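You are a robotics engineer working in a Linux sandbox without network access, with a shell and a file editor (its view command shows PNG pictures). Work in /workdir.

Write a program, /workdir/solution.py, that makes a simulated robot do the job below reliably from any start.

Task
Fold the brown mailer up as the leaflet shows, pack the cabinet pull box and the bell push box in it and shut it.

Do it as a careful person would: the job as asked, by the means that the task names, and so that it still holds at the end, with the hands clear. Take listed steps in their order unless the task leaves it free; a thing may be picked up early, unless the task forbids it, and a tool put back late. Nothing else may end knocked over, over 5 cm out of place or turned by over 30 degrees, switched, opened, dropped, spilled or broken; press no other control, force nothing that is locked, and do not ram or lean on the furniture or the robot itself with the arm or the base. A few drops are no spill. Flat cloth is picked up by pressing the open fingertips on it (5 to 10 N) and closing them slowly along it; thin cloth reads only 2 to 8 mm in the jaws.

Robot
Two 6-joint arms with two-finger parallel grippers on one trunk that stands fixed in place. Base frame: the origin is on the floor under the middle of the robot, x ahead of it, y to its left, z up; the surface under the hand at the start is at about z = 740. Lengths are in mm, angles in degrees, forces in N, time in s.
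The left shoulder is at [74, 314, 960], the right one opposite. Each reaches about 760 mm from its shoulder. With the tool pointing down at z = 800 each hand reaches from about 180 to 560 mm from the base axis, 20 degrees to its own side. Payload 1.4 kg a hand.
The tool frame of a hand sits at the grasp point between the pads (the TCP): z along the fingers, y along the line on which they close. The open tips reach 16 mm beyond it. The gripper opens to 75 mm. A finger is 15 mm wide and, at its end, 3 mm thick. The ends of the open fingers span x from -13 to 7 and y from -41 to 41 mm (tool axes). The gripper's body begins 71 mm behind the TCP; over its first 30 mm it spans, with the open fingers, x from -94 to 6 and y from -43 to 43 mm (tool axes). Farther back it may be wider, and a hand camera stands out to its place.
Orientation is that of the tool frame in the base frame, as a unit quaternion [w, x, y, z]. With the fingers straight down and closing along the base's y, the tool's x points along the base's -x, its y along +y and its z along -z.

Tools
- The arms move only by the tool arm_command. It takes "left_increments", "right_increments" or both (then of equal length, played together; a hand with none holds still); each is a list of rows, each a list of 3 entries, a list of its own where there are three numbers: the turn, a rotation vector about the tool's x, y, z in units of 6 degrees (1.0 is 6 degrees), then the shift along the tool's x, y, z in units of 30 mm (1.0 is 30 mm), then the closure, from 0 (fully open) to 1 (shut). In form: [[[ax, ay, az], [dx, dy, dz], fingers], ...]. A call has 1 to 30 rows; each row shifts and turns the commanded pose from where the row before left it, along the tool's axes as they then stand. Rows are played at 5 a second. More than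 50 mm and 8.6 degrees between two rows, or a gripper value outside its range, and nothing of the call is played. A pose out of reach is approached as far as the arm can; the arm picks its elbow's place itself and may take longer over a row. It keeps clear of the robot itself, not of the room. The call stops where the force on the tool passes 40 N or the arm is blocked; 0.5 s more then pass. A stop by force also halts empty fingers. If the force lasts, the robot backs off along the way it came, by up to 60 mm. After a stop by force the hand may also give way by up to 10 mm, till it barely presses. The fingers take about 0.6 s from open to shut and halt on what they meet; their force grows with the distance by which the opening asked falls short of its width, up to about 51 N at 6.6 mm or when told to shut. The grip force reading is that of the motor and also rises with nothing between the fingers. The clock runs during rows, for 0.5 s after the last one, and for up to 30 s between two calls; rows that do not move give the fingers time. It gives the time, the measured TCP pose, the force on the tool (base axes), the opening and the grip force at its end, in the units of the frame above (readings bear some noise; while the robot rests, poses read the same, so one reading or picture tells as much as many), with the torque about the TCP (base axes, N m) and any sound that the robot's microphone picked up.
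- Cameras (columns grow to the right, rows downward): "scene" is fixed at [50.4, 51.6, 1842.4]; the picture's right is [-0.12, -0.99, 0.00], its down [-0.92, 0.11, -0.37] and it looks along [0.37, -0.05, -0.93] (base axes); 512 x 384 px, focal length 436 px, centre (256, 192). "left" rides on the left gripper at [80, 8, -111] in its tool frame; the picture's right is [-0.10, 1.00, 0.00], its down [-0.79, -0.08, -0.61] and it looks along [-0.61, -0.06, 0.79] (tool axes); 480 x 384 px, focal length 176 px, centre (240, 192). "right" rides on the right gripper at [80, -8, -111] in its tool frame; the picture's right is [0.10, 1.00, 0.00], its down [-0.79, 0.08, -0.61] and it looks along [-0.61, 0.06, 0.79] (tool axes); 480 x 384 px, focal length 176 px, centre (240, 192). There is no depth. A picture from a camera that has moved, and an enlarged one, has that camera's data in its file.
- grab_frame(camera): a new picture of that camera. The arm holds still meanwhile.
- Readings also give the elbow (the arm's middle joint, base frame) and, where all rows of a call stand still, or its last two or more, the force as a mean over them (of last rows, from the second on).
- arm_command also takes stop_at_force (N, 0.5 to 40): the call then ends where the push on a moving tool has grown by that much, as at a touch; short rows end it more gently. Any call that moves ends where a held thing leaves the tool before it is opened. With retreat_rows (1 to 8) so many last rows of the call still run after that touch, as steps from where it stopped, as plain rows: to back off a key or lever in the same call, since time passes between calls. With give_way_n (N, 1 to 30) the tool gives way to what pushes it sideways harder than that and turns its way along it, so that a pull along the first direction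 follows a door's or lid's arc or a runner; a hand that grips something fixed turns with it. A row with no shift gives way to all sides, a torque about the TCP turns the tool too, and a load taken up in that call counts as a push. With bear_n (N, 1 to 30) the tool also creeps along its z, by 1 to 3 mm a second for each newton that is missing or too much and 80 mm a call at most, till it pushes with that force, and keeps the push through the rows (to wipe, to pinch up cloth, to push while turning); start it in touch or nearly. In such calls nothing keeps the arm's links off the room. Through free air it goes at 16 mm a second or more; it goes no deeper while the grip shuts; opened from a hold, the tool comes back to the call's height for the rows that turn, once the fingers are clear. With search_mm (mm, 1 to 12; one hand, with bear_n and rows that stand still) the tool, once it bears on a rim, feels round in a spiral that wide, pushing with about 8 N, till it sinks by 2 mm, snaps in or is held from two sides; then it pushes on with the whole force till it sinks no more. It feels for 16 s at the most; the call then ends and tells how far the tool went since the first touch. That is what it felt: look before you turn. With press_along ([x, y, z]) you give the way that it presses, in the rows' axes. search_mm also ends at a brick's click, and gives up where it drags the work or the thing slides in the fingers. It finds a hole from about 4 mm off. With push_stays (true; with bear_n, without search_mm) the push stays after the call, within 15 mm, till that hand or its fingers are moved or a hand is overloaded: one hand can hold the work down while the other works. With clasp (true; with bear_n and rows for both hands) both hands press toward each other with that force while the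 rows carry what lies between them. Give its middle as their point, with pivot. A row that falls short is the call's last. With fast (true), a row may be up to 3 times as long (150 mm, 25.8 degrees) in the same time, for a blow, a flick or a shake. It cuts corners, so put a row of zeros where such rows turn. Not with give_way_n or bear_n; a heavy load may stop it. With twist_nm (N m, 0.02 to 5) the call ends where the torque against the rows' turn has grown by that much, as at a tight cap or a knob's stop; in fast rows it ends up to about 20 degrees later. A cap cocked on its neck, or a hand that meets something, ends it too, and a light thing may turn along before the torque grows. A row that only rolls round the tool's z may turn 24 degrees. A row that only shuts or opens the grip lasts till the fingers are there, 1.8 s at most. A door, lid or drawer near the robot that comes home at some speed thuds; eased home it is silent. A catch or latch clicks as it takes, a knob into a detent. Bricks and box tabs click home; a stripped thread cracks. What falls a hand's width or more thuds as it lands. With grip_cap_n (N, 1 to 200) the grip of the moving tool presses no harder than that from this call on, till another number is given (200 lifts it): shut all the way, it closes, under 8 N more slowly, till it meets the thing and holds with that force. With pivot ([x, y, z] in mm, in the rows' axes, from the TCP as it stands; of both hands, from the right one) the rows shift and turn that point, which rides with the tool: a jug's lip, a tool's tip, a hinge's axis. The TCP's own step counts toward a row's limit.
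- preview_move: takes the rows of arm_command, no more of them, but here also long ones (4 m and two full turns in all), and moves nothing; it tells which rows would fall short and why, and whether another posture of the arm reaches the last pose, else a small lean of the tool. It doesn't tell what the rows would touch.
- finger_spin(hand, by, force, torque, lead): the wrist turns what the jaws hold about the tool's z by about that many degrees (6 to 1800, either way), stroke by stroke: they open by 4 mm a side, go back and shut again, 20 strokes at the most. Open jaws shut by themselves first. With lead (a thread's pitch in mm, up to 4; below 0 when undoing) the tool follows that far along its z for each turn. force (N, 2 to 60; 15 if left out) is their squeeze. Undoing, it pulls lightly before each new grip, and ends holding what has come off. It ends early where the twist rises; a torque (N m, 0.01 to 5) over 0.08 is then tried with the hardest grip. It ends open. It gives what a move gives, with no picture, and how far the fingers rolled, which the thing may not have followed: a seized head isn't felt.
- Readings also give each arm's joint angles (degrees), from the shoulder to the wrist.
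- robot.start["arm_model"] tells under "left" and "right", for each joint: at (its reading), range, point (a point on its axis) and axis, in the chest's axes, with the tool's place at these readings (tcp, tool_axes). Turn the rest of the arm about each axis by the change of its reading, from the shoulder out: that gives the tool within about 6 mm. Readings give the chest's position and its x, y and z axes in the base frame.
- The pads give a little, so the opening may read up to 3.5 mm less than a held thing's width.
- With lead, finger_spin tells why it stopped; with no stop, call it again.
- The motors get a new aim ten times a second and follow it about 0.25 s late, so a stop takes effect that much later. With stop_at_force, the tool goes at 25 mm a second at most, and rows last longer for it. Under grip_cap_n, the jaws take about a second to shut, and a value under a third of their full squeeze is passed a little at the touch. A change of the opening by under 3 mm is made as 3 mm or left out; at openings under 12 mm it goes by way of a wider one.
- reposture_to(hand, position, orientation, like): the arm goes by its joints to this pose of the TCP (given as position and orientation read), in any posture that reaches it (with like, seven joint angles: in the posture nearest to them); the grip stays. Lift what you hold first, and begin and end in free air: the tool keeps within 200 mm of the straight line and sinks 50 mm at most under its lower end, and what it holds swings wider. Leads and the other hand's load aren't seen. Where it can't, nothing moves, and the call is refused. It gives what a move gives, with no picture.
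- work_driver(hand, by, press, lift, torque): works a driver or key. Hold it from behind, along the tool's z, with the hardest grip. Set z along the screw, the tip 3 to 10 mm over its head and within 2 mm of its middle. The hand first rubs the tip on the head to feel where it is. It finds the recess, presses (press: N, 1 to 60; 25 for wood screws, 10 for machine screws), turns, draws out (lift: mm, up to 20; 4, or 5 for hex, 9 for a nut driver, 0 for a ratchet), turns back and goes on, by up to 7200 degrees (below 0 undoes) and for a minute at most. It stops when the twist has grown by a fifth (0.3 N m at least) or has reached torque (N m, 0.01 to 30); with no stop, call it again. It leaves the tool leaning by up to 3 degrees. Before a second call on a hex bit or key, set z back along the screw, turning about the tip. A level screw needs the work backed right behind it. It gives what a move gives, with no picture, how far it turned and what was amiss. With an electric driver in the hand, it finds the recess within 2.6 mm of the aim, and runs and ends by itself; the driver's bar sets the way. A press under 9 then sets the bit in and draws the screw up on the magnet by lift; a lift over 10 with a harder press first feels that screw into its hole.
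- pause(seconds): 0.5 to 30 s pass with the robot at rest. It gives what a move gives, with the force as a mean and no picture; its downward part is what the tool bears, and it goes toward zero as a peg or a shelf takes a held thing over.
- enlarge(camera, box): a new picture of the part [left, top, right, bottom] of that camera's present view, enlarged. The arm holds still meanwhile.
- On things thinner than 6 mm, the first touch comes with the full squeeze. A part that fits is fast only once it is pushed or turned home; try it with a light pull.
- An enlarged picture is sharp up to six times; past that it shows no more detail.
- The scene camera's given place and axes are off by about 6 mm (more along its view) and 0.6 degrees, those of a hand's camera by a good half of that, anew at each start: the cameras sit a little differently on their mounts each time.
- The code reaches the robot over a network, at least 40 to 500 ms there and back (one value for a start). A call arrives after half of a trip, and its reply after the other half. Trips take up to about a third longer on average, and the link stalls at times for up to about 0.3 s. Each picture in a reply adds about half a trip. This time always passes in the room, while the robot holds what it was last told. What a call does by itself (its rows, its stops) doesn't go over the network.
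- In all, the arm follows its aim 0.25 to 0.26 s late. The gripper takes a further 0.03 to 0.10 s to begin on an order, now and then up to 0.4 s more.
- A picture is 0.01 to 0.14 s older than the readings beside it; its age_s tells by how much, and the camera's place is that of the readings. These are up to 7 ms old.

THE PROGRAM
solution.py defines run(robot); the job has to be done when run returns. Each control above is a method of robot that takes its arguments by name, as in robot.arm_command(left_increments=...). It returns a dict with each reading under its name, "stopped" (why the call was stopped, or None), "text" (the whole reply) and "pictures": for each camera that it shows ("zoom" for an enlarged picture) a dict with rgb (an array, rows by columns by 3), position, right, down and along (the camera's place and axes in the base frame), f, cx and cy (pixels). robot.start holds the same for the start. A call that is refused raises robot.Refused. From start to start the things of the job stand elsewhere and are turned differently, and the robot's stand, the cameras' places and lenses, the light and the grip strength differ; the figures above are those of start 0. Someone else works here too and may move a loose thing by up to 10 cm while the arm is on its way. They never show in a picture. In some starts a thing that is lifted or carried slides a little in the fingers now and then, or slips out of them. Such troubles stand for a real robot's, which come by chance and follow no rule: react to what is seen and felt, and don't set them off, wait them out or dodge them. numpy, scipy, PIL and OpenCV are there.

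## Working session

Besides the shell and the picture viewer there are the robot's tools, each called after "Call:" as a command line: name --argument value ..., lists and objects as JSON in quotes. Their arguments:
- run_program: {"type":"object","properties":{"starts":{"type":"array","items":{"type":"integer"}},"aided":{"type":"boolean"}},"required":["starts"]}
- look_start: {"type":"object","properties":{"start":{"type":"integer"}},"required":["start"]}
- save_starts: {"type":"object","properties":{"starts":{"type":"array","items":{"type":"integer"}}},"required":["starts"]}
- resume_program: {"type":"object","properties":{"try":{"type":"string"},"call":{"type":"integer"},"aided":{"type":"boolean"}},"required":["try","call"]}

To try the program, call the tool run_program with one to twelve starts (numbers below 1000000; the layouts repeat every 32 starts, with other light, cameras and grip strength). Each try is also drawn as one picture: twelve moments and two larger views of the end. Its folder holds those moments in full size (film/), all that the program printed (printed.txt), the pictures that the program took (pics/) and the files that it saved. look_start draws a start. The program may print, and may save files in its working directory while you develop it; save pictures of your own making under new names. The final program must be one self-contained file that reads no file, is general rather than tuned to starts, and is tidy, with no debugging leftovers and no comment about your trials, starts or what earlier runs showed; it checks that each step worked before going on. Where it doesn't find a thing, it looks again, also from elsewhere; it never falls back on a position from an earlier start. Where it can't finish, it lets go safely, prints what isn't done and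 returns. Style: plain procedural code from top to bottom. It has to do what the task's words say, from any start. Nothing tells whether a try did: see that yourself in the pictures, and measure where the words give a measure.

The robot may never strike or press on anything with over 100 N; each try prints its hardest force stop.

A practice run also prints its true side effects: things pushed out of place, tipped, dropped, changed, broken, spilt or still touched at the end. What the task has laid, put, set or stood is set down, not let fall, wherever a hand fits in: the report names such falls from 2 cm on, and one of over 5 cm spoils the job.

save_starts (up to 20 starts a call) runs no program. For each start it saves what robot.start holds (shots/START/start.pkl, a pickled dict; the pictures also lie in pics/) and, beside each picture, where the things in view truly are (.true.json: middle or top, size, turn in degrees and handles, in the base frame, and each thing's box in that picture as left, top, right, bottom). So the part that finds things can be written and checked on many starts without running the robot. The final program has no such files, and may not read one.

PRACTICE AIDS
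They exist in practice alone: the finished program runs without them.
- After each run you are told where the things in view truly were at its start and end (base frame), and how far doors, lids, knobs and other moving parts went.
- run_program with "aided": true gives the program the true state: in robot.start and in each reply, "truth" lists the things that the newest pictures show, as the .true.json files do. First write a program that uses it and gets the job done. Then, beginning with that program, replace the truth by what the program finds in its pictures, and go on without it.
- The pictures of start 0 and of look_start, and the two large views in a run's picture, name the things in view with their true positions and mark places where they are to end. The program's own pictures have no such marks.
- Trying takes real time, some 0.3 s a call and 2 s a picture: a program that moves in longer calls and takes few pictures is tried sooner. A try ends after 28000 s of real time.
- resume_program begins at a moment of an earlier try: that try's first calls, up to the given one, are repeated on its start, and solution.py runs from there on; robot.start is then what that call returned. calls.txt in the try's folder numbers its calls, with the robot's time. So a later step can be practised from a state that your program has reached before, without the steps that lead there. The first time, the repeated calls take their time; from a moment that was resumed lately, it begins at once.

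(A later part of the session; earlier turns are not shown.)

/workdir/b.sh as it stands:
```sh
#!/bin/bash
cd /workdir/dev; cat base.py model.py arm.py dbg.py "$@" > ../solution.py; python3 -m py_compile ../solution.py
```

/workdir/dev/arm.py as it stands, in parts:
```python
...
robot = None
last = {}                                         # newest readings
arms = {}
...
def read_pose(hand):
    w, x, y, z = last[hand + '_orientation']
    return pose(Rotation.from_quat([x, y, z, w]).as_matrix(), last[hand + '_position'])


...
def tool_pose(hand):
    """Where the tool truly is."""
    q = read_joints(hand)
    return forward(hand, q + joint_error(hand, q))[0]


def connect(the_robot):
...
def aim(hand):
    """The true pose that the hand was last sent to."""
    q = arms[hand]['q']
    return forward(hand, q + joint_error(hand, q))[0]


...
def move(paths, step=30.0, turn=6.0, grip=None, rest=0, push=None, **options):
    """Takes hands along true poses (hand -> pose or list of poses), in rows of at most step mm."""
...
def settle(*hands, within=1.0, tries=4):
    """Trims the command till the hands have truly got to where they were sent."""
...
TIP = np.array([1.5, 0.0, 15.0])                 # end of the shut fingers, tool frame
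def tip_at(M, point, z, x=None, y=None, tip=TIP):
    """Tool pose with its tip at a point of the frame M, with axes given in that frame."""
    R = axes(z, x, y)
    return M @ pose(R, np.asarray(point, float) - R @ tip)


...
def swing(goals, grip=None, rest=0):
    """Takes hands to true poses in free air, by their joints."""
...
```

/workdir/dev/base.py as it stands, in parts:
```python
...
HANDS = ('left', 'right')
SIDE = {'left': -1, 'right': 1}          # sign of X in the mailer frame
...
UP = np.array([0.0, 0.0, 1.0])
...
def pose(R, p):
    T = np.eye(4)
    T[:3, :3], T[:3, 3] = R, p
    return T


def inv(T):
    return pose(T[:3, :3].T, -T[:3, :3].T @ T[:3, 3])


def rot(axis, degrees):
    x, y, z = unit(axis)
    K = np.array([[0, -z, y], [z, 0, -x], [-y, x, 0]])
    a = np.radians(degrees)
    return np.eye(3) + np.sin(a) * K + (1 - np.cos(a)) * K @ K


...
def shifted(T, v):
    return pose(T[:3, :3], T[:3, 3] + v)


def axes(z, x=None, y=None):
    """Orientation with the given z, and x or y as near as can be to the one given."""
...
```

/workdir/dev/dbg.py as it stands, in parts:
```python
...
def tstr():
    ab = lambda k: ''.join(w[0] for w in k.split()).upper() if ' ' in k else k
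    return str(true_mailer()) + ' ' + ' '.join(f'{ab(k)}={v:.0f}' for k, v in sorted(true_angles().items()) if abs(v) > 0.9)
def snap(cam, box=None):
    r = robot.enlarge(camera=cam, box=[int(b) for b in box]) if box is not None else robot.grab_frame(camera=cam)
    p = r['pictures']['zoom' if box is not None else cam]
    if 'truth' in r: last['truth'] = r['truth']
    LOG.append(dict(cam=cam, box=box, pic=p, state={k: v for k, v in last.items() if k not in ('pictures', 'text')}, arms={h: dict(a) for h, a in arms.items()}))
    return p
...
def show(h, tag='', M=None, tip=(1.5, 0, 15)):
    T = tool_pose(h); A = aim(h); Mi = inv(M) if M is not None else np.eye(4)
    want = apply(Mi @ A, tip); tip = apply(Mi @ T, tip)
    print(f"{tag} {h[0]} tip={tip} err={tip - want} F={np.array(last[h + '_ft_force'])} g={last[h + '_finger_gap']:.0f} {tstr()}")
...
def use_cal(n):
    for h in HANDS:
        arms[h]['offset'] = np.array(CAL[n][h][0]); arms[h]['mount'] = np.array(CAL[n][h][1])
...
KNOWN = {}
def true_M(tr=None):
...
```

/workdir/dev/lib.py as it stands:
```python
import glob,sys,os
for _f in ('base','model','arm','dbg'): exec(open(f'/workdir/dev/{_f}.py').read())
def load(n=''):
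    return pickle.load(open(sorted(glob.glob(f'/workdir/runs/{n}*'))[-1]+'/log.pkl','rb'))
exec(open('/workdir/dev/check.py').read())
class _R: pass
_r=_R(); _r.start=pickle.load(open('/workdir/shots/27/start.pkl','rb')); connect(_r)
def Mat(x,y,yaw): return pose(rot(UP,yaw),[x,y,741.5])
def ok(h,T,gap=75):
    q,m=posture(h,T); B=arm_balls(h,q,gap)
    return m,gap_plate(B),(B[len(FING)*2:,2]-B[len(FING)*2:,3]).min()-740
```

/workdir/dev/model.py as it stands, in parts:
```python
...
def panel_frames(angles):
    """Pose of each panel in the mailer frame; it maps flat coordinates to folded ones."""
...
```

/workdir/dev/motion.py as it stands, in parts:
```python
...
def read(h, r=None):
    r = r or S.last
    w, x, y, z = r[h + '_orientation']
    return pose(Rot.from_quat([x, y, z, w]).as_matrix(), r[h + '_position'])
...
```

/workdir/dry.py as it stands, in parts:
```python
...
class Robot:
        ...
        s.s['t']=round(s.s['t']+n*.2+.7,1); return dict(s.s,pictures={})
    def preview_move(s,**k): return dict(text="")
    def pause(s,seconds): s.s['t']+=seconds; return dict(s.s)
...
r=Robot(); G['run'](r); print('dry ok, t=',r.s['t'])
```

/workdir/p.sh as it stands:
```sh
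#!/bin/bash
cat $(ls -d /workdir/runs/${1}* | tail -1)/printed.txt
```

Call:
run_program --starts '[27]' --aided true

```text
start 27: the program ran to its end; ended at 189 s after 51 calls; force stops 0; side effects: return mailer left side is still touched; picture: runs/019_start27/film.png
truly, at the start (base frame, mm): brown mailer middle [400.0, 18.0, 741.0], turned -85.0 degrees; cabinet pull box middle [483.0, 303.0, 750.0], turned 154.0 degrees; brown mailer inside top [404.0, 18.0, 743.0], turned -85.0 degrees; bell push box middle [556.0, -218.0, 750.0], turned -144.0 degrees; brown mailer left inner wall middle [384.0, 223.0, 741.0], turned to 0.0 degrees (shut 90.0, open 0.0); brown mailer right inner wall middle [417.0, -186.0, 741.0], turned to 0.0 degrees (shut 90.0, open 0.0); brown mailer left wall top middle [387.0, 186.0, 741.0], turned to 0.0 degrees (shut 90.0, open 0.0); brown mailer right wall top middle [414.0, -150.0, 741.0], turned to 0.0 degrees (shut 90.0, open 0.0); leaflet middle [755.0, -404.0, 873.0], turned -91.0 degrees; brown mailer left outer wall middle [390.0, 150.0, 741.0], turned to 0.0 degrees (shut 90.0, open 0.0); brown mailer right front ear middle [317.0, -112.0, 741.0], turned to -0.0 degrees (shut 90.0, open 0.0)
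truly, at the end (base frame, mm): brown mailer middle [487.0, 16.0, 744.0], turned -64.0 degrees; cabinet pull box middle [483.0, 303.0, 750.0], turned 154.0 degrees; brown mailer inside top [490.0, 18.0, 746.0], turned -64.0 degrees; bell push box middle [556.0, -219.0, 750.0], turned -145.0 degrees; brown mailer left outer wall middle [430.0, 135.0, 741.0], turned to 1.6 degrees (shut 90.0, open 0.0); brown mailer left wall top middle [414.0, 169.0, 741.0], turned to 0.3 degrees (shut 90.0, open 0.0); brown mailer front wall middle [402.0, -24.0, 752.0], turned to 13.9 degrees (shut 90.0, open 0.0); brown mailer left back ear middle [518.0, 167.0, 742.0], turned to 1.5 degrees (shut 90.0, open 0.0); brown mailer left inner wall middle [398.0, 201.0, 742.0], turned to -0.0 degrees (shut 90.0, open 0.0); brown mailer right front ear middle [456.0, -134.0, 755.0], turned to -0.0 degrees (shut 90.0, open 0.0); brown mailer left front ear middle [350.0, 87.0, 749.0], turned to 1.1 degrees (shut 90.0, open 0.0); brown mailer right outer wall middle [544.0, -102.0, 751.0], turned to 4.8 degrees (shut 90.0, open 0.0); brown mailer back wall middle [573.0, 58.0, 744.0], turned to -0.0 degrees (shut 90.0, open 0.0); brown mailer right wall top middle [560.0, -135.0, 755.0], turned to 1.6 degrees (shut 90.0, open 0.0); brown mailer left lid wing middle [609.0, 199.0, 742.0], turned to 1.4 degrees (shut 90.0, open 0.0); brown mailer right inner wall middle [575.0, -168.0, 761.0], turned to 1.4 degrees (shut 90.0, open 0.0)
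truly, parts that move: brown mailer left inner wall turns from 90 (shut) to 0 (open) degrees: 0 at the start, 0 to 0 on the way, -0 at the end; brown mailer right inner wall turns from 90 (shut) to 0 (open) degrees: 0 at the start, 0 to 1.4 on the way, 1.4 at the end; brown mailer left wall top turns from 90 (shut) to 0 (open) degrees: 0 at the start, 0 to 0.3 on the way, 0.3 at the end; brown mailer right wall top turns from 90 (shut) to 0 (open) degrees: 0 at the start, 0 to 1.6 on the way, 1.6 at the end; brown mailer left outer wall turns from 90 (shut) to 0 (open) degrees: 0 at the start, 0 to 5.9 on the way, 1.6 at the end; brown mailer right front ear turns from 90 (shut) to 0 (open) degrees: -0 at the start, -0 to -0 on the way, -0 at the end; brown mailer left front ear turns from 90 (shut) to 0 (open) degrees: -0 at the start, -0 to 4.3 on the way, 1.1 at the end; brown mailer right outer wall turns from 90 (shut) to 0 (open) degrees: 0 at the start, 0 to 5.2 on the way, 4.8 at the end
68 400,18,741,-85,0 front=30
  opened 400,18,741,-85,0 front=8
   free 400,18,742,-85,0 front=8
422,19,742,-88,0 front=8
under r tip=[  44.9 -122.2    2.5] err=[-0.1 -2.7 -0.1] F=[-4.2 -5.4  0.8] g=75 422,19,742,-88,0 front=8
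push 45 r tip=[  43.7 -117.8   31.5] err=[ -1.3 -14.2  -8.4] F=[-6.4 -3.1 -1. ] g=75 423,20,750,-88,5 front=24 LBE=5 LFE=3 LO=5 LW=3
   free 423,19,742,-87,0 front=10 LBE=1 LFE=1 LW=1
push 45 r tip=[  49.6 -120.    31.2] err=[  4.6 -16.4  -8.8] F=[-6.  -3.8 -1.5] g=75 423,20,751,-87,6 front=21 LBE=5 LFE=4 LO=6 LW=3
 held r tip=[  50.7 -118.6   31.9] err=[  5.7 -15.   -8. ] F=[-4.2 -3.  -1.4] g=75 425,19,752,-87,6 front=21 LBE=6 LFE=4 LO=6 LW=3
   free 425,19,742,-87,0 front=11 LBE=1 LFE=1 LW=1
push 70 r tip=[  54.7 -108.    39.9] err=[  9.7 -25.2 -14.1] F=[-5.7 -2.8 -4.5] g=75 430,18,749,-85,5 front=31 LBE=4 LFE=2 LO=4 LW=3
   free 430,17,742,-85,0 front=12 LBE=1 LFE=1 LW=1
push 90 r tip=[ 57.2 -97.8  44.3] err=[ 12.2 -34.8 -13.7] F=[-10.   -5.9  -0.5] g=75 444,15,748,-80,4 front=33 LBE=3 LFE=1 LO=4 LW=2
   free 445,15,744,-80,2 front=13 LBE=2 LFE=1 LO=2 LW=2 RO=4 RT=1
push 90 r tip=[  56.7 -100.5   42.8] err=[ 11.7 -37.5 -15.2] F=[-8.2 -5.5 -0.5] g=75 457,14,748,-75,4 front=31 LBE=4 LFE=2 LO=4 LW=2 RI=1 RT=1
 held r tip=[ 60.7 -93.7  44.8] err=[ 15.7 -30.7 -13.2] F=[-7.  -3.4 -0.8] g=75 463,14,748,-73,4 front=33 LBE=4 LFE=2 LO=4 LW=3 RI=1 RT=1
   free 463,13,745,-73,2 front=15 LBE=2 LFE=1 LO=2 LW=2 RI=1 RO=3 RT=1
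push 110 r tip=[ 63.6 -83.4  42.8] err=[ 18.6 -40.4 -12.2] F=[-8.7 -9.3 -0.3] g=75 487,16,747,-64,3 front=35 LBE=3 LFE=1 LO=3 LW=2 RI=1 RO=1 RT=1
   free 487,16,745,-64,2 front=16 LBE=2 LFE=1 LO=2 LW=2 RO=3 RT=1
push 130 r tip=[ 44.4 -23.4  48. ] err=[-0.6  1.9  2.6] F=[-9.2 -5.3  0.4] g=75 487,16,744,-64,1 front=15 LBE=1 LFE=1 LO=1 RI=1 RO=5 RT=2
   free 487,16,744,-64,1 front=15 LBE=1 LFE=1 LO=2 LW=1 RI=1 RO=5 RT=2
push 150 r tip=[43.5 -8.1 32.3] err=[-1.5  3.9  2. ] F=[-10.1  -6.9  -0.1] g=75 487,16,744,-64,1 front=14 LBE=1 LFE=1 LO=2 RI=1 RO=5 RT=2
   free 487,16,744,-64,1 front=14 LBE=1 LFE=1 LO=2 LW=1 RI=1 RO=5 RT=2
push 150 r tip=[ 44.3 -11.3  31.7] err=[-0.7  0.7  1.4] F=[-11.1  -7.6   0.5] g=75 487,16,744,-64,1 front=14 LBE=1 LFE=1 LO=2 RI=1 RO=5 RT=2
 held r tip=[45.2 -9.9 32.2] err=[0.2 2.2 1.9] F=[-7.4 -4.2  1.5] g=75 487,16,744,-64,2 front=14 LBE=2 LFE=1 LO=2 RI=1 RO=5 RT=2
   free 487,16,744,-64,2 front=14 LBE=2 LFE=1 LO=2 LW=1 RI=1 RO=5 RT=2
later 487,16,744,-64,2 front=14 LBE=2 LFE=1 LO=2 LW=1 RI=1 RO=5 RT=2
```

```bash
cd /workdir && python3 - <<'E'
exec(open('/workdir/dev/lib.py').read())
for Mx in (360,400,440):
  M=Mat(Mx,0,-90)
  for cam in (1,-1):
    for b in (15,30,45,60,75):
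        out=[]
        for a in (35,50,70,90,110,130,150):
            R=rot([1,0,0],90)@rot([0,1,0],b)@axes([0,0,-1],x=[cam,0,0])
            T=M@panel_frames({'front':a})['front']@pose(R,np.array([60,-95,0])-R@TIP); out.append(min(ok('right',T,3)[0],ok('right',T,3)[1]+5,ok('right',T,3)[2]))
        print(Mx,cam,b,np.round(out),np.round(ok('right',T,3)))
E
```

```text
360 1 15 [-28. -16.  38.  55.  38.   9. -33.] [-33.  15.  29.]
360 1 30 [-28. -17.  25.  44.  52.  22. -15.] [-15.  42.  23.]
360 1 45 [-30. -20.  16.  34.  40.  27.   2.] [ 2. 63.  8.]
360 1 60 [-51. -28.   3.   7.   3.  -4. -13.] [ 16.  76. -13.]
360 1 75 [-55. -36. -35. -33. -35. -35. -33.] [  5.  92. -33.]
360 -1 15 [-28. -22. -10.  -5.   2.   9. -13.] [-13.  53.  15.]
360 -1 30 [-32. -19.  -2.  -0.   4.  10.  -0.] [ 1. 66. -0.]
360 -1 45 [-40. -19.   2.   3.   5.   1. -17.] [ 14.  73. -17.]
360 -1 60 [-35. -24. -13.  -1. -13. -24. -34.] [ 13.  76. -34.]
360 -1 75 [-50. -48. -43. -33. -43. -49. -49.] [-19.  83. -49.]
400 1 15 [-28.   7.  44.  59.  31.  -4. -34.] [-34.  17.  32.]
400 1 30 [-28.   9.  32.  53.  45.  12. -31.] [-31.  18.  25.]
400 1 45 [-33.   3.  24.  43.  40.  26. -15.] [-15.  38.   8.]
400 1 60 [-35. -18.   3.   7.   3.  -4. -13.] [  8.  61. -13.]
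400 1 75 [-39. -35. -35. -33. -35. -35. -33.] [  6.  81. -33.]
400 -1 15 [-28.  -6.  -5.  -1.   4.   8. -35.] [-35.  16.  15.]
400 -1 30 [-32.  -0.   2.   4.   7.  12. -11.] [-11.  49.  -0.]
400 -1 45 [-24.   1.   6.   6.   8.   1. -17.] [  3.  61. -17.]
400 -1 60 [-31. -24. -13.  -1. -13. -24. -34.] [ 15.  68. -34.]
400 -1 75 [-50. -48. -43. -33. -43. -49. -49.] [ -9.  77. -49.]
440 1 15 [-12.  34.  51.  54.  23. -20. -46.] [-46.  18.  36.]
440 1 30 [-24.  24.  40.  62.  37.  -4. -33.] [-33.  19.  30.]
440 1 45 [-28.  18.  33.  48.  40.  15. -28.] [-28.  18.  12.]
440 1 60 [-21.  -4.   3.   7.   3.  -4. -13.] [-11.  35. -13.]
440 1 75 [-34. -35. -35. -33. -35. -35. -33.] [  6.  67. -33.]
440 -1 15 [-22.  -0.  -1.   2.   7.  -3. -36.] [-36.  17.  21.]
440 -1 30 [-11.   7.   5.   6.   9.  11. -33.] [-33.  14.   1.]
440 -1 45 [-12.   1.   9.   9.  10.   1. -17.] [-10.  44. -17.]
440 -1 60 [-31. -24. -13.  -1. -13. -24. -34.] [  8.  57. -34.]
440 -1 75 [-50. -48. -43. -33. -43. -49. -49.] [ -2.  69. -49.]
```

```bash
cd /workdir && cat > dev/e10.py <<'E'
def run(r):
    connect(r); use_cal(27)
    down=axes([0,0,-1],x=[-1,0,0])
    swing({h:pose(down,[250,-SIDE[h]*400,950]) for h in HANDS})
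    snap('scene')
    M=true_M(); V=lambda *v: M[:3,:3]@v
    h='right'; A=np.array([7,-38.5,15]); B=np.array([7,37.5,15])
    R0=rot([0,1,0],28)@axes([0,0,-1],x=[1,0,0])
    def P(a,z=1.5):
        R=rot([-1,0,0],a)@R0
        return M@pose(R,np.array([45,-54,z])-R@A)
    swing({h:P(-2.6,50)})
    for top in (26,36):
        move({h:P(-2.6,8)},step=15,rest=2,grip=0); settle(h)
        arms[h]['tip']=np.array([7,-10,15])
        move({h:P(-2.6)},step=3); move({h:P(-2.6)},push={h:V(0,0,-8)},rest=1)
        arms[h]['tip']=np.array([7,-30,15])
        move({h:P(-2.6)},push={h:V(0,0,-20)},rest=1)
        move({h:P(-2.6)},grip=1,rest=8,grip_cap_n=12)
        arms[h]['tip']=A
        move({h:P(top)},turn=3); show(h,f"    {last[h+'_finger_force']} {last[h+'_finger_gap']}",M,B)
        move({h:aim(h)},grip=0,rest=3); move({h:P(10)})
        move({h:aim(h)},push={h:V(0,0,0)}); move({h:P(0,20)},rest=1); print('   free',tstr())
    arms[h]['tip']=TIP
    D=lambda M,z: tip_at(M,[0,10,z],[0,0,-1],x=[1,-1,0])
    move({h:D(M,30)}); move({h:D(M,2)},step=8); move({h:D(M,2)},push={h:V(0,0,-12)})
    M2=pose(rot(UP,-45),[415,40,741.5]); move({h:D(M2,2)},step=8,turn=3,rest=1); print('turned',tstr())
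    move({h:aim(h)},push={h:V(0,0,0)}); move({h:D(M2,70)},step=15)
    M=true_M() if 'reply' not in dir(r) and not hasattr(r,'T') else M2
    def W(a,rr,off=0):
        R=rot([1,0,0],90)@axes([0,0,-1],x=[-1,0,0])@rot(UP,90*0)
        return M@panel_frames({'front':a})['front']@pose(R,np.array([X,-61.5-rr,off])-R@TIP)
    X=-30
    Q=lambda Y,Z,al=55: tip_at(M,[X,Y,Z],[0,np.tan(np.radians(al)),-1],x=[-1,0,0],tip=[1.5,-15,15])
    arms[h]['grip']=.6
    swing({h:Q(-140,50)}); move({h:Q(-135,5)},step=10,rest=1); settle(h); move({h:Q(-108,4)},step=6); show(h,'under',M)
    move({h:W(35,42,13)},step=5); show(h,'lifted',M)
    move({h:W(35,42)},step=3,grip=1,rest=5,grip_cap_n=200); show(h,f"pinch {last[h+'_finger_gap']}",M)
    a0=35
    def rep(tag):
        Tm=inv(M)@tool_pose(h); Tc=inv(M)@arms[h]['sent']@inv(read_pose(h))@tool_pose(h)
        ang=lambda T: np.degrees(np.arctan2(-T[2,2],T[1,2]))
        print(tag,'tool %.1f cmd %.1f'%(ang(Tm),ang(Tc)),'tq',(M[:3,:3].T@last[h+'_wrist_torque']).round(2).tolist(),'F',M[:3,:3].T@last[h+'_ft_force'],'gap',last[h+'_finger_gap'],tstr())
    move({h:W(35,42)},push={h:V(0,0,-5)})
    for a in (45,35,60,45,35,75,90,75,60,45,35,90,90.1,75,60,45,35,110,125,110,90,75,60,45):
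        move({h:[W(b,42) for b in np.linspace(a0,a,2+int(abs(a-a0)/8))[1:]]},turn=4,rest=2); rep(a); a0=a
        if a==90.1: last.update(r.pause(seconds=25)); rep('held')
    move({h:aim(h)},push={h:V(0,0,0)}); move({h:aim(h)},grip=.5,rest=3); move({h:W(a0,100)},step=10); print('free',tstr())
E
./b.sh e10.py && python3 dry.py 27 | grep -v 'tip=\|tool' | cut -c1-150 | grep -v free
```

```text
  !! call 26 arms,plate,jl,jr [225.  28.  19.  -7.]  [ 47.  89.  18.  78.  87. -47.]
turned 400,18,741,-85,0 
  !! call 27 arms,plate,jl,jr [218.  35.  19.  -8.]  [ 47.  83.  17.  81.  91. -46.]
out of reach right [422.  49. 826.] 7 [ 47.  83.   4.  88.  90. -43.]
  !! call 28 arms,plate,jl,jr [210.  41.  19.  -8.]  [ 47.  73.  27.  78.  91. -47.]
  !! call 29 arms,plate,jl,jr [215. -16.  19.  -5.]  [ 37.  24. 163. -61.  83.  83.]
  !! call 30 arms,plate,jl,jr [313.  -9.  19.  12.]  
  !! call 31 arms,plate,jl,jr [307.  -5.  19.  14.]  
  !! call 32 arms,plate,jl,jr [296.  14.  19.  21.]  
  !! call 33 arms,plate,jl,jr [302.   8.  19.  21.]  
  !! call 34 arms,plate,jl,jr [319.   4.  19.  21.]  
  !! call 36 arms,plate,jl,jr [310.   5.  19.  21.]  
  !! call 39 arms,plate,jl,jr [311.   5.  19.  21.]  
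  !! call 45 arms,plate,jl,jr [311.   5.  19.  21.]  
  !! call 51 arms,plate,jl,jr [311.   5.  19.  21.]  
out of reach right [365.  30. 795.] 67 [42. 82. 14. 88. 91. 87.]
  !! call 52 arms,plate,jl,jr [218.  24.  19.  -9.]  [42. 84. 16. 88. 93. 85.]Traceback (most recent call last):
  File "/workdir/dry.py", line 43, in <module>
    r=Robot(); G['run'](r); print('dry ok, t=',r.s['t'])
               ~~~~~~~~^^^
  File "/workdir/solution.py", line 475, in run
    move({h:[W(b,42) for b in np.linspace(a0,a,2+int(abs(a-a0)/8))[1:]]},turn=4,rest=2); rep(a); a0=a
    ~~~~^^^^^^^^^^^^^^^^^^^^^^^^^^^^^^^^^^^^^^^^^^^^^^^^^^^^^^^^^^^^^^^^^^^^^^^^^^^^^^^
  File "/workdir/solution.py", line 302, in move
    return send(rows, **options)
  File "/workdir/solution.py", line 267, in send
    reply = robot.arm_command(**{h + '_increments': r[i:i + 30] for h, r in rows.items()}, **options)
  File "/workdir/dry.py", line 34, in arm_command
    assert np.linalg.norm(a)*6<=8.6 and np.linalg.norm(d)*30<=50 and 0<=f<=1,(a,d,f)
           ^^^^^^^^^^^^^^^^^^^^^^^^^^^^^^^^^^^^^^^^^^^^^^^^^^^^^^^^^^^^^^^^^
AssertionError: ([-1.628158169263389, -0.18558070851055308, 0.02395890195414035], [-0.17563895023024542, 1.8826411868221957, -0.16239470292646654], 1.0)
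```

```bash
cd /workdir && python3 - <<'E'
exec(open('/workdir/dev/lib.py').read())
res=[]
for h in HANDS:
 for Mx,My in ((380,0),(420,0),(400,40)):
  for yaw in (-75,-60,-45,-30):
   M=Mat(Mx,My,yaw)
   for cam in (1,-1):
    for b in (-30,-15,0,15,30):
      for X in (-50,50):
        out=[]
        for a in (30,50,70,90,110,130):
            R=rot([1,0,0],90)@rot([0,1,0],b)@axes([0,0,-1],x=[cam,0,0])
            T=M@panel_frames({'front':a})['front']@pose(R,np.array([X,-100,0])-R@TIP); o=ok(h,T,3); out.append(min(o[0],o[1]+5,o[2]+10))
        res.append((min(out),h,Mx,My,yaw,cam,b,X,np.round(out)))
for r in sorted(res,key=lambda r:-r[0])[:12]: print(r[1:])
E
```

```text
('left', 400, 40, -45, -1, -30, 50, array([24., 44., 65., 70., 66., 45.]))
('left', 420, 0, -45, -1, -30, 50, array([22., 35., 44., 49., 48., 42.]))
('left', 420, 0, -45, -1, -15, -50, array([11., 23., 38., 58., 58., 46.]))
('left', 420, 0, -30, -1, -30, -50, array([ 9., 39., 36., 46., 55., 51.]))
('left', 400, 40, -60, -1, -15, 50, array([ 7., 48., 53., 45., 29.,  8.]))
('left', 380, 0, -45, -1, -30, 50, array([ 7., 40., 54., 62., 64., 48.]))
('left', 400, 40, -45, -1, -15, 50, array([ 3., 21., 32., 36., 33., 23.]))
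('left', 400, 40, -30, -1, -30, 50, array([ 1., 26., 46., 62., 72., 52.]))
('left', 400, 40, -45, -1, 0, -50, array([ 0.,  2., 34., 40., 37., 27.]))
('left', 420, 0, -60, -1, 0, -50, array([10., 20., 41., 36., 23., -1.]))
('left', 400, 40, -30, -1, -30, -50, array([-2., 20., 23., 29., 44., 42.]))
('left', 420, 0, -60, -1, -30, 50, array([-5., 51., 64., 56., 43., 25.]))
```

```bash
cd /workdir && python3 - <<'E'
s=open('dev/e10.py').read()
s=s.replace("D=lambda M,z: tip_at(M,[0,10,z],[0,0,-1],x=[1,-1,0])","D=lambda M,z: tip_at(M,[30,-10,z],[-.3,.2,-1],x=[1,-1,0])").replace("[415,40,741.5]","[405,30,741.5]")
s=s.replace("""        R=rot([1,0,0],90)@axes([0,0,-1],x=[-1,0,0])@rot(UP,90*0)
""","""        R=rot([1,0,0],90)@rot([0,1,0],-27)@axes([0,0,-1],x=[-1,0,0])
""")
s=s.replace("np.array([X,-61.5-rr,off])-R@TIP)","np.array([X,-61.5-rr,off])-R@[7,0,15])")
s=s.replace("""    X=-30
    Q=lambda Y,Z,al=55: tip_at(M,[X,Y,Z],[0,np.tan(np.radians(al)),-1],x=[-1,0,0],tip=[1.5,-15,15])
""","""    X=50; swing({h:pose(down,[250,-400,950])}); h='left'
    def Q(Y,Z):
        R=(inv(M)@W(35,42))[:3,:3]; return M@pose(R,np.array([X,Y,Z])-R@[7,-15,15])
""").replace("42","38").replace("ang=lambda T: np.degrees(np.arctan2(-T[2,2],T[1,2]))","ang=lambda T: np.degrees(np.arctan2(T[1,1],T[2,1]))")
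open('dev/e10.py','w').write(s)
E
./b.sh e10.py && python3 dry.py 27 | grep -v 'tip=' | cut -c1-100 | grep -v free | head -20
```

```text
turned 400,18,741,-85,0 
  !! call 30 arms,plate,jl,jr [93.  6. 20. 16.]  
  !! call 31 arms,plate,jl,jr [102.   4.  26.  16.]  
  !! call 32 arms,plate,jl,jr [118.  15.  27.  16.]  
45 tool 45.0 cmd 48.8 tq [-0.02, 0.04, -0.01] F [0.1 0.4 0.3] gap 0.0 400,18,741,-85,0 
35 tool 35.0 cmd 37.8 tq [-0.02, 0.04, -0.01] F [0.1 0.4 0.3] gap 0.0 400,18,741,-85,0 
60 tool 60.0 cmd 62.5 tq [-0.02, 0.04, -0.01] F [0.1 0.4 0.3] gap 0.0 400,18,741,-85,0 
45 tool 45.0 cmd 47.0 tq [-0.02, 0.04, -0.01] F [0.1 0.4 0.3] gap 0.0 400,18,741,-85,0 
35 tool 35.0 cmd 37.8 tq [-0.02, 0.04, -0.01] F [0.1 0.4 0.3] gap 0.0 400,18,741,-85,0 
75 tool 75.0 cmd 76.4 tq [-0.02, 0.04, -0.01] F [0.1 0.4 0.3] gap 0.0 400,18,741,-85,0 
90 tool 90.0 cmd 90.5 tq [-0.02, 0.04, -0.01] F [0.1 0.4 0.3] gap 0.0 400,18,741,-85,0 
75 tool 75.0 cmd 75.0 tq [-0.02, 0.04, -0.01] F [0.1 0.4 0.3] gap 0.0 400,18,741,-85,0 
60 tool 60.0 cmd 61.1 tq [-0.02, 0.04, -0.01] F [0.1 0.4 0.3] gap 0.0 400,18,741,-85,0 
45 tool 45.0 cmd 47.2 tq [-0.02, 0.04, -0.01] F [0.1 0.4 0.3] gap 0.0 400,18,741,-85,0 
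35 tool 35.0 cmd 37.8 tq [-0.02, 0.04, -0.01] F [0.1 0.4 0.3] gap 0.0 400,18,741,-85,0 
90 tool 90.0 cmd 90.5 tq [-0.02, 0.04, -0.01] F [0.1 0.4 0.3] gap 0.0 400,18,741,-85,0 
90.1 tool 90.1 cmd 90.6 tq [-0.02, 0.04, -0.01] F [0.1 0.4 0.3] gap 0.0 400,18,741,-85,0 
held tool 90.1 cmd 90.6 tq [-0.02, 0.04, -0.01] F [0.1 0.4 0.3] gap 0.0 400,18,741,-85,0 
75 tool 75.0 cmd 75.0 tq [-0.02, 0.04, -0.01] F [0.1 0.4 0.3] gap 0.0 400,18,741,-85,0 
60 tool 60.0 cmd 61.1 tq [-0.02, 0.04, -0.01] F [0.1 0.4 0.3] gap 0.0 400,18,741,-85,0 
```

Call:
run_program --starts '[27]' --aided true

```text
start 27: the program ran to its end; ended at 171 s after 73 calls; force stops 0; side effects: none; picture: runs/020_start27/film.png
truly, at the start (base frame, mm): brown mailer middle [400.0, 18.0, 741.0], turned -85.0 degrees; cabinet pull box middle [483.0, 303.0, 750.0], turned 154.0 degrees; brown mailer inside top [404.0, 18.0, 743.0], turned -85.0 degrees; bell push box middle [556.0, -218.0, 750.0], turned -144.0 degrees; brown mailer left inner wall middle [384.0, 223.0, 741.0], turned to 0.0 degrees (shut 90.0, open 0.0); brown mailer right inner wall middle [417.0, -186.0, 741.0], turned to 0.0 degrees (shut 90.0, open 0.0); brown mailer left wall top middle [387.0, 186.0, 741.0], turned to 0.0 degrees (shut 90.0, open 0.0); brown mailer right wall top middle [414.0, -150.0, 741.0], turned to 0.0 degrees (shut 90.0, open 0.0); leaflet middle [755.0, -404.0, 873.0], turned -91.0 degrees; brown mailer left outer wall middle [390.0, 150.0, 741.0], turned to 0.0 degrees (shut 90.0, open 0.0); brown mailer right front ear middle [317.0, -112.0, 741.0], turned to -0.0 degrees (shut 90.0, open 0.0)
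truly, at the end (base frame, mm): brown mailer middle [475.0, 21.0, 742.0], turned -112.0 degrees; cabinet pull box middle [487.0, 312.0, 750.0], turned 163.0 degrees; brown mailer inside top [479.0, 20.0, 743.0], turned -112.0 degrees; bell push box middle [556.0, -218.0, 750.0], turned -144.0 degrees; brown mailer right front ear middle [343.0, -57.0, 748.0], turned to -0.9 degrees (shut 90.0, open 0.0); brown mailer right wall top middle [411.0, -135.0, 742.0], turned to 0.0 degrees (shut 90.0, open 0.0); brown mailer right outer wall middle [425.0, -101.0, 742.0], turned to 0.0 degrees (shut 90.0, open 0.0); brown mailer right inner wall middle [398.0, -168.0, 742.0], turned to -0.0 degrees (shut 90.0, open 0.0); brown mailer front wall middle [388.0, 57.0, 749.0], turned to 13.3 degrees (shut 90.0, open 0.0); brown mailer right back ear middle [516.0, -128.0, 742.0], turned to 0.0 degrees (shut 90.0, open 0.0); brown mailer back wall middle [563.0, -15.0, 742.0], turned to -0.4 degrees (shut 90.0, open 0.0); brown mailer right lid wing middle [608.0, -154.0, 742.0], turned to 0.0 degrees (shut 90.0, open 0.0); brown mailer left front ear middle [436.0, 170.0, 749.0], turned to 0.0 degrees (shut 90.0, open 0.0); brown mailer left outer wall middle [525.0, 144.0, 742.0], turned to 0.0 degrees (shut 90.0, open 0.0); brown mailer lid middle [650.0, -50.0, 742.0], turned to 0.3 degrees (shut 90.0, open 0.0); brown mailer left back ear middle [608.0, 99.0, 742.0], turned to 0.0 degrees (shut 90.0, open 0.0)
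truly, parts that move: brown mailer left inner wall turns from 90 (shut) to 0 (open) degrees: 0 at the start, 0 to 0 on the way, -0 at the end; brown mailer right inner wall turns from 90 (shut) to 0 (open) degrees: 0 at the start, 0 to 0 on the way, -0 at the end; brown mailer left wall top turns from 90 (shut) to 0 (open) degrees: 0 at the start, 0 to 0 on the way, 0 at the end; brown mailer right wall top turns from 90 (shut) to 0 (open) degrees: 0 at the start, 0 to 0 on the way, 0 at the end; brown mailer left outer wall turns from 90 (shut) to 0 (open) degrees: 0 at the start, 0 to 0.1 on the way, 0 at the end; brown mailer right front ear turns from 90 (shut) to 0 (open) degrees: -0 at the start, -1 to -0 on the way, -0.9 at the end; brown mailer left front ear turns from 90 (shut) to 0 (open) degrees: -0 at the start, -0 to -0 on the way, 0 at the end; brown mailer right outer wall turns from 90 (shut) to 0 (open) degrees: 0 at the start, 0 to 1.4 on the way, 0 at the end
, 0.01] F [ 6.2 -3.   2.9] gap 0.0 491,12,742,-111,0 front=7
35 tool 36.6 cmd 39.0 tq [-0.04, -0.06, 0.01] F [-4.9  4.7  7. ] gap 0.0 490,12,745,-111,3 front=7
60 tool 61.8 cmd 64.0 tq [0.13, -0.01, 0.03] F [ 5.7 -4.2  1.1] gap 0.0 490,12,742,-112,0 front=8
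45 tool 46.7 cmd 48.3 tq [-0.08, -0.03, -0.02] F [-5.8  3.7  6.6] gap 0.0 490,12,742,-112,0 front=8
35 tool 36.1 cmd 39.1 tq [0.01, -0.06, 0.01] F [-5.9  3.5  7.3] gap 0.0 490,13,750,-112,8 front=8 RO=1
75 tool 77.5 cmd 78.1 tq [0.06, -0.0, 0.01] F [ 5.9 -2.3 -0.3] gap 0.0 491,17,742,-113,0 front=9
90 tool 91.8 cmd 92.3 tq [0.05, -0.01, 0.03] F [ 6.2 -2.2 -0.6] gap 0.0 494,22,742,-114,0 front=11
75 tool 77.1 cmd 76.7 tq [-0.11, -0.04, -0.05] F [-7.6  1.8  3.5] gap 0.0 491,21,742,-113,0 front=12
60 tool 61.3 cmd 62.6 tq [-0.03, 0.0, -0.02] F [-6.5  3.1  5.4] gap 0.0 490,20,742,-113,0 front=9
45 tool 44.9 cmd 48.6 tq [-0.01, 0.04, -0.03] F [-7.   4.5  7.3] gap 0.0 489,20,750,-112,8 front=8 RO=1
35 tool 34.1 cmd 39.1 tq [0.01, 0.02, 0.03] F [-7.6  4.7  8. ] gap 0.0 489,20,749,-112,7 front=7 RO=1
90 tool 91.7 cmd 92.3 tq [0.03, 0.04, 0.04] F [ 4.8 -0.3 -0.7] gap 0.0 493,25,742,-114,0 front=11
90.1 tool 91.7 cmd 92.4 tq [0.04, 0.02, 0.01] F [ 4.8 -1.4 -1.4] gap 0.0 493,25,742,-114,0 front=11
held tool 92.1 cmd 92.4 tq [0.01, -0.03, -0.02] F [ 3.9 -1.2  0.2] gap 0.0 492,25,742,-114,0 front=12
75 tool 77.3 cmd 76.7 tq [-0.08, -0.03, -0.06] F [-6.1  1.8  2.6] gap 0.0 490,23,742,-113,0 front=13
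60 tool 61.2 cmd 62.6 tq [-0.04, -0.01, -0.02] F [-7.   2.8  4.5] gap 0.0 489,22,742,-113,0 front=9
45 tool 46.8 cmd 48.5 tq [-0.0, -0.04, -0.02] F [-6.4  3.5  6.4] gap 0.0 489,22,742,-113,0 front=8
35 tool 35.6 cmd 39.1 tq [-0.02, -0.06, 0.0] F [-6.2  4.2  7.5] gap 0.0 489,22,742,-113,0 front=8
110 tool 110.3 cmd 111.4 tq [0.07, -0.06, 0.03] F [-6.4 -2.1  0.6] gap 0.0 494,33,742,-115,0 front=13
125 tool 125.3 cmd 125.9 tq [0.08, -0.01, 0.04] F [-6.  -3.2  2.4] gap 0.0 494,33,742,-115,0 front=13
110 tool 111.5 cmd 110.0 tq [-0.04, -0.01, 0.0] F [ 5.4  2.1 -2.2] gap 0.0 485,31,742,-115,0 front=13
90 tool 91.5 cmd 91.1 tq [-0.08, 0.01, -0.03] F [ 5.   0.8 -0.6] gap 0.0 479,28,742,-114,0 front=13
75 tool 77.6 cmd 76.8 tq [-0.05, -0.06, -0.09] F [-6.6  1.9  1.9] gap 0.0 477,26,742,-113,0 front=13
60 tool 62.5 cmd 62.7 tq [-0.04, 0.09, -0.03] F [-5.9  2.8  4.5] gap 0.0 477,24,742,-113,0 front=13
45 tool 46.5 cmd 48.5 tq [-0.07, -0.03, -0.04] F [-6.3  4.9  5.8] gap 0.0 477,24,742,-113,0 front=13
free 475,21,742,-112,0 front=13
```

```bash
cd /workdir && ./p.sh | cut -c1-170 | head -24
```

```text
    8.0 70.3 r tip=[  44.9 -120.1   32. ] err=[-0.1  2.2 -2.8] F=[-4.2 -1.2 20.9] g=70 400,18,741,-85,0 front=30
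   free 400,18,742,-85,0 front=9
    16.6 62.4 r tip=[  45.4 -116.1   41.1] err=[ 0.4 -0.6 -5. ] F=[-4.2 -0.6 18.9] g=62 401,18,741,-85,0 front=46
   free 401,18,741,-85,0 front=13
turned 401,18,741,-85,0 front=13
under l tip=[  58.6 -105.    23. ] err=[ 3.7 -3.5  5.3] F=[-1.7 -7.5  2.9] g=29 475,4,748,-107,6 back=-1 front=6 RO=1
lifted l tip=[ 54.1 -86.6  25.6] err=[-0.8  0.6 -8.2] F=[ 0.  -7.6  0.4] g=29 491,12,742,-111,0 front=8
pinch 0.0 l tip=[ 52.2 -89.2  13.5] err=[-2.7  5.4 -9.7] F=[0.8 7.9 3.7] g=0 491,12,742,-111,0 front=14 RFE=-1
45 tool 46.2 cmd 50.2 tq [0.17, 0.04, 0.01] F [ 6.2 -3.   2.9] gap 0.0 491,12,742,-111,0 front=7
35 tool 36.6 cmd 39.0 tq [-0.04, -0.06, 0.01] F [-4.9  4.7  7. ] gap 0.0 490,12,745,-111,3 front=7
60 tool 61.8 cmd 64.0 tq [0.13, -0.01, 0.03] F [ 5.7 -4.2  1.1] gap 0.0 490,12,742,-112,0 front=8
45 tool 46.7 cmd 48.3 tq [-0.08, -0.03, -0.02] F [-5.8  3.7  6.6] gap 0.0 490,12,742,-112,0 front=8
35 tool 36.1 cmd 39.1 tq [0.01, -0.06, 0.01] F [-5.9  3.5  7.3] gap 0.0 490,13,750,-112,8 front=8 RO=1
75 tool 77.5 cmd 78.1 tq [0.06, -0.0, 0.01] F [ 5.9 -2.3 -0.3] gap 0.0 491,17,742,-113,0 front=9
90 tool 91.8 cmd 92.3 tq [0.05, -0.01, 0.03] F [ 6.2 -2.2 -0.6] gap 0.0 494,22,742,-114,0 front=11
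75 tool 77.1 cmd 76.7 tq [-0.11, -0.04, -0.05] F [-7.6  1.8  3.5] gap 0.0 491,21,742,-113,0 front=12
60 tool 61.3 cmd 62.6 tq [-0.03, 0.0, -0.02] F [-6.5  3.1  5.4] gap 0.0 490,20,742,-113,0 front=9
45 tool 44.9 cmd 48.6 tq [-0.01, 0.04, -0.03] F [-7.   4.5  7.3] gap 0.0 489,20,750,-112,8 front=8 RO=1
35 tool 34.1 cmd 39.1 tq [0.01, 0.02, 0.03] F [-7.6  4.7  8. ] gap 0.0 489,20,749,-112,7 front=7 RO=1
90 tool 91.7 cmd 92.3 tq [0.03, 0.04, 0.04] F [ 4.8 -0.3 -0.7] gap 0.0 493,25,742,-114,0 front=11
90.1 tool 91.7 cmd 92.4 tq [0.04, 0.02, 0.01] F [ 4.8 -1.4 -1.4] gap 0.0 493,25,742,-114,0 front=11
held tool 92.1 cmd 92.4 tq [0.01, -0.03, -0.02] F [ 3.9 -1.2  0.2] gap 0.0 492,25,742,-114,0 front=12
75 tool 77.3 cmd 76.7 tq [-0.08, -0.03, -0.06] F [-6.1  1.8  2.6] gap 0.0 490,23,742,-113,0 front=13
60 tool 61.2 cmd 62.6 tq [-0.04, -0.01, -0.02] F [-7.   2.8  4.5] gap 0.0 489,22,742,-113,0 front=9
```

```bash
cd /workdir && cat >> dev/dbg.py <<'E'

RESUME = None
class Counter:
    """Counts the calls, so that a checkpoint knows its call number."""
    def __init__(s, r, n=0): s.r = r; s.n = n; s.start = r.start; s.Refused = getattr(r, 'Refused', Exception); s.dry = hasattr(r, 'T') and isinstance(r.T, dict)
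    def __getattr__(s, k):
        def f(*a, **kw):
            s.n += 1
            return getattr(s.r, k)(*a, **kw)
        return f
def mark(name, **extra):
    pickle.dump(dict(n=robot.n, arms=arms, last={k: v for k, v in last.items() if k != 'pictures'}, known=dict(KNOWN), extra=extra, world=globals().get('world')), open(f'mark_{name}.pkl', 'wb'))
    print(f'[{name} call {robot.n} t={last["t"]:.0f}]', tstr())
def begin(r):
    global robot
    if RESUME is None:
        connect(Counter(r)); return None
    import base64
    S = pickle.loads(base64.b64decode(RESUME)); robot = Counter(r, S['n']); arms.update(S['arms']); last.update(S['last']); KNOWN.update(S['known'])
    if S['world'] is not None: world.update(S['world'])
    if robot.dry: r.resume(S)
    return S
E
cat > b.sh <<'E'
#!/bin/bash
# b.sh exp.py [run mark]
cd /workdir/dev; cat base.py model.py arm.py $(ls sight.py job.py 2>/dev/null) dbg.py "$1" > ../solution.py
if [ -n "$2" ]; then f=$(ls -d /workdir/runs/${2}* | tail -1)/mark_$3.pkl; echo "RESUME = '$(base64 -w0 $f)'" >> ../solution.py; python3 -c "import pickle;print('$f call',pickle.load(open('$f','rb'))['n'])"; fi
python3 -m py_compile ../solution.py
E
python3 - <<'E'
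s=open('/workdir/dry.py').read()
s=s.replace("    def preview_move","""    def resume(s,S):
        s.s=dict(S['last']); s.T={h:S['arms'][h]['sent'] for h in g['HANDS']}; s.q={h:S['arms'][h]['q'] for h in g['HANDS']}; s.gap={h:75*(1-S['arms'][h]['grip']) for h in g['HANDS']}
    def preview_move""")
open('/workdir/dry.py','w').write(s)
s=open('/workdir/dev/e10.py').read()
s=s.replace("connect(r); use_cal(27)","begin(r); use_cal(27)")
a=s.index("    D=lambda"); b=s.index("    def W(")
s=s[:a]+"""    mark('bent')
    D=lambda M,z: tip_at(M,[30,0,z],[-.25,.25,-1],y=[-1,-1,0])
    move({h:D(M,30)}); move({h:D(M,2)},step=8); move({h:D(M,2)},push={h:V(0,0,-10)})
    M2=pose(rot(UP,-45),[405,30,741.5]); G=M2
    for i in range(3):
        move({h:D(G,2)},step=8,turn=3,rest=1); print('turned',tstr())
        if not robot.dry: G=M2@inv(true_M())@G
    move({h:aim(h)},push={h:V(0,0,0)}); move({h:shifted(aim(h),[0,0,70])},step=15)
    M=true_M() if not robot.dry else M2
    mark('turned')
"""+s[b:]
s=s.replace("    a0=35\n","    a0=35; mark('pinched')\n    if last[h+'_finger_gap']<1 and not robot.dry: return\n")
s=s.replace("(45,35,60,45,35,75,90,75,60,45,35,90,90.1,75,60,45,35,110,125,110,90,75,60,45)","(45,60,45,35,75,90,75,60,45,35,90,90.1,60,45,110,125,110,90,75,60,45)")
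open('/workdir/dev/e10.py','w').write(s)
E
./b.sh e10.py && python3 dry.py 27 | grep -v 'tip=\|tool' | cut -c1-100 | grep -v free | head -20
```

```text
[bent call 23 t=42] 400,18,741,-85,0 
turned 400,18,741,-85,0 
turned 400,18,741,-85,0 
turned 400,18,741,-85,0 
[turned call 31 t=56] 400,18,741,-85,0 
  !! call 32 arms,plate,jl,jr [93.  6. 20. 16.]  
  !! call 33 arms,plate,jl,jr [102.   4.  26.  16.]  
  !! call 34 arms,plate,jl,jr [118.  15.  27.  16.]  
[pinched call 37 t=75] 400,18,741,-85,0 
dry ok, t= 152.5
```

Call:
run_program --starts '[27]' --aided true

```text
start 27: the program ran to its end; ended at 97 s after 47 calls; force stops 0; side effects: none; picture: runs/021_start27/film.png
truly, at the start (base frame, mm): brown mailer middle [400.0, 18.0, 741.0], turned -85.0 degrees; cabinet pull box middle [483.0, 303.0, 750.0], turned 154.0 degrees; brown mailer inside top [404.0, 18.0, 743.0], turned -85.0 degrees; bell push box middle [556.0, -218.0, 750.0], turned -144.0 degrees; brown mailer left inner wall middle [384.0, 223.0, 741.0], turned to 0.0 degrees (shut 90.0, open 0.0); brown mailer right inner wall middle [417.0, -186.0, 741.0], turned to 0.0 degrees (shut 90.0, open 0.0); brown mailer left wall top middle [387.0, 186.0, 741.0], turned to 0.0 degrees (shut 90.0, open 0.0); brown mailer right wall top middle [414.0, -150.0, 741.0], turned to 0.0 degrees (shut 90.0, open 0.0); leaflet middle [755.0, -404.0, 873.0], turned -91.0 degrees; brown mailer left outer wall middle [390.0, 150.0, 741.0], turned to 0.0 degrees (shut 90.0, open 0.0); brown mailer right front ear middle [317.0, -112.0, 741.0], turned to -0.0 degrees (shut 90.0, open 0.0)
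truly, at the end (base frame, mm): brown mailer middle [431.0, 70.0, 741.0], turned -81.0 degrees; cabinet pull box middle [488.0, 314.0, 750.0], turned 146.0 degrees; brown mailer inside top [435.0, 71.0, 743.0], turned -81.0 degrees; bell push box middle [556.0, -218.0, 750.0], turned -144.0 degrees; brown mailer front wall middle [337.0, 55.0, 742.0], turned to 0.1 degrees (shut 90.0, open 0.0); brown mailer right front ear middle [357.0, -65.0, 742.0], turned to 0.1 degrees (shut 90.0, open 0.0); brown mailer right outer wall middle [451.0, -60.0, 742.0], turned to 0.0 degrees (shut 90.0, open 0.0); brown mailer right wall top middle [457.0, -97.0, 742.0], turned to -0.0 degrees (shut 90.0, open 0.0); brown mailer left front ear middle [319.0, 177.0, 742.0], turned to 0.0 degrees (shut 90.0, open 0.0); brown mailer right inner wall middle [463.0, -133.0, 742.0], turned to -0.0 degrees (shut 90.0, open 0.0); brown mailer back wall middle [525.0, 85.0, 742.0], turned to 0.0 degrees (shut 90.0, open 0.0); brown mailer right back ear middle [542.0, -36.0, 742.0], turned to 0.0 degrees (shut 90.0, open 0.0); brown mailer left outer wall middle [410.0, 201.0, 741.0], turned to -0.0 degrees (shut 90.0, open 0.0); brown mailer left wall top middle [405.0, 237.0, 742.0], turned to 0.1 degrees (shut 90.0, open 0.0); brown mailer left back ear middle [504.0, 206.0, 742.0], turned to 0.0 degrees (shut 90.0, open 0.0); brown mailer left inner wall middle [399.0, 273.0, 742.0], turned to 0.1 degrees (shut 90.0, open 0.0)
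truly, parts that move: brown mailer left inner wall turns from 90 (shut) to 0 (open) degrees: 0 at the start, 0 to 0.1 on the way, 0.1 at the end; brown mailer right inner wall turns from 90 (shut) to 0 (open) degrees: 0 at the start, 0 to 0 on the way, -0 at the end; brown mailer left wall top turns from 90 (shut) to 0 (open) degrees: 0 at the start, 0 to 0.1 on the way, 0.1 at the end; brown mailer right wall top turns from 90 (shut) to 0 (open) degrees: 0 at the start, 0 to 0 on the way, -0 at the end; brown mailer left outer wall turns from 90 (shut) to 0 (open) degrees: 0 at the start, 0 to 0.1 on the way, -0 at the end; brown mailer right front ear turns from 90 (shut) to 0 (open) degrees: -0 at the start, -0 to 0.1 on the way, 0.1 at the end; brown mailer left front ear turns from 90 (shut) to 0 (open) degrees: -0 at the start, -0 to -0 on the way, 0 at the end; brown mailer right outer wall turns from 90 (shut) to 0 (open) degrees: 0 at the start, 0 to 0 on the way, 0 at the end
    44.3 0.0 r tip=[  46.4 -126.5   18.2] err=[  1.4  -4.2 -16.6] F=[-3.2  0.5 11.4] g=0 400,18,742,-85,0 
   free 412,21,742,-84,0 
    0.1 29.7 r tip=[  45.8 -102.9   29.8] err=[  0.8  12.6 -16.3] F=[-2.2 -1.3 16.8] g=30 407,20,742,-85,0 
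   free 407,21,742,-85,0 
[bent call 29 t=56] 407,21,742,-85,0 
turned 407,21,741,-85,0 
turned 431,61,742,-82,0 
out of reach right [422.   4. 758.] 31 [  39.   63.   58.   71.   75. -118.]
  >> right hand out of reach, approached as far as the arm can: row 9 (row 9: joint 6 at its end (1 is at the shoulder); short by 2.0 mm and 3.0 degrees)
turned 431,69,741,-81,0 
[turned call 37 t=74] 431,70,741,-81,0 
  >> left hand out of reach, approached as far as the arm can: row 1 (row 1: the arm would meet the robot's body; short by 7.0 mm and 0.0 degrees)
under l tip=[ 48.  -99.1  54.6] err=[-6.9  2.4 36.9] F=[-2.   2.3  3.1] g=30 431,70,741,-81,0 
lifted l tip=[ 51.3 -83.3  71.9] err=[-3.6  4.  38. ] F=[-0.3  0.4 -3.6] g=30 431,70,741,-81,0 
pinch 0.0 l tip=[ 53.9 -89.9  64.8] err=[-1.   4.8 41.5] F=[ 0.6 -0.6  2.9] g=0 431,70,741,-81,0 
[pinched call 47 t=96] 431,70,741,-81,0
```

```bash
cd /workdir
./p.sh 015 | tail -11 | cut -c1-220; ./p.sh 021 | cut -c1-150 | head -3; grep -rh "joints allow" runs/*/printed.txt | head -2
```

```text
   free 369,14,741,-94,0 
cam front 760 right hand would fall short: row 1 (row 1: the arm would meet the robot's body; short by 133.0 mm and 44.0 degrees; no clear posture reaches the last 
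cam front 800 right hand would fall short: row 1 (row 1: the arm would meet the robot's body; short by 116.0 mm and 41.0 degrees; no clear posture reaches the last 
cam front 860 right hand would fall short: row 1 (row 1: the arm would meet the robot's body; short by 103.0 mm and 40.0 degrees; no clear posture reaches the last 
cam front 920 every row is in reach
cam front 1000 every row is in reach
cam back 760 right hand would fall short: row 1 (row 1: the arm would meet the robot's body; short by 91.0 mm and 0.0 degrees; no clear posture reaches the last po
cam back 800 right hand would fall short: row 1 (row 1: the arm would meet the robot's body; short by 84.0 mm and 0.0 degrees; no clear posture reaches the last po
cam back 860 right hand would fall short: row 1 (row 1: the arm would meet the robot's body; short by 77.0 mm and 0.0 degrees; no clear posture reaches the last po
cam back 920 every row is in reach
cam back 1000 every row is in reach
    44.3 0.0 r tip=[  46.4 -126.5   18.2] err=[  1.4  -4.2 -16.6] F=[-3.2  0.5 11.4] g=0 400,18,742,-85,0 
   free 412,21,742,-84,0 
    0.1 29.7 r tip=[  45.8 -102.9   29.8] err=[  0.8  12.6 -16.3] F=[-2.2 -1.3 16.8] g=30 407,20,742,-85,0 
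right joints allow a turn about the tool's z of: [150.0, -100.0]
```

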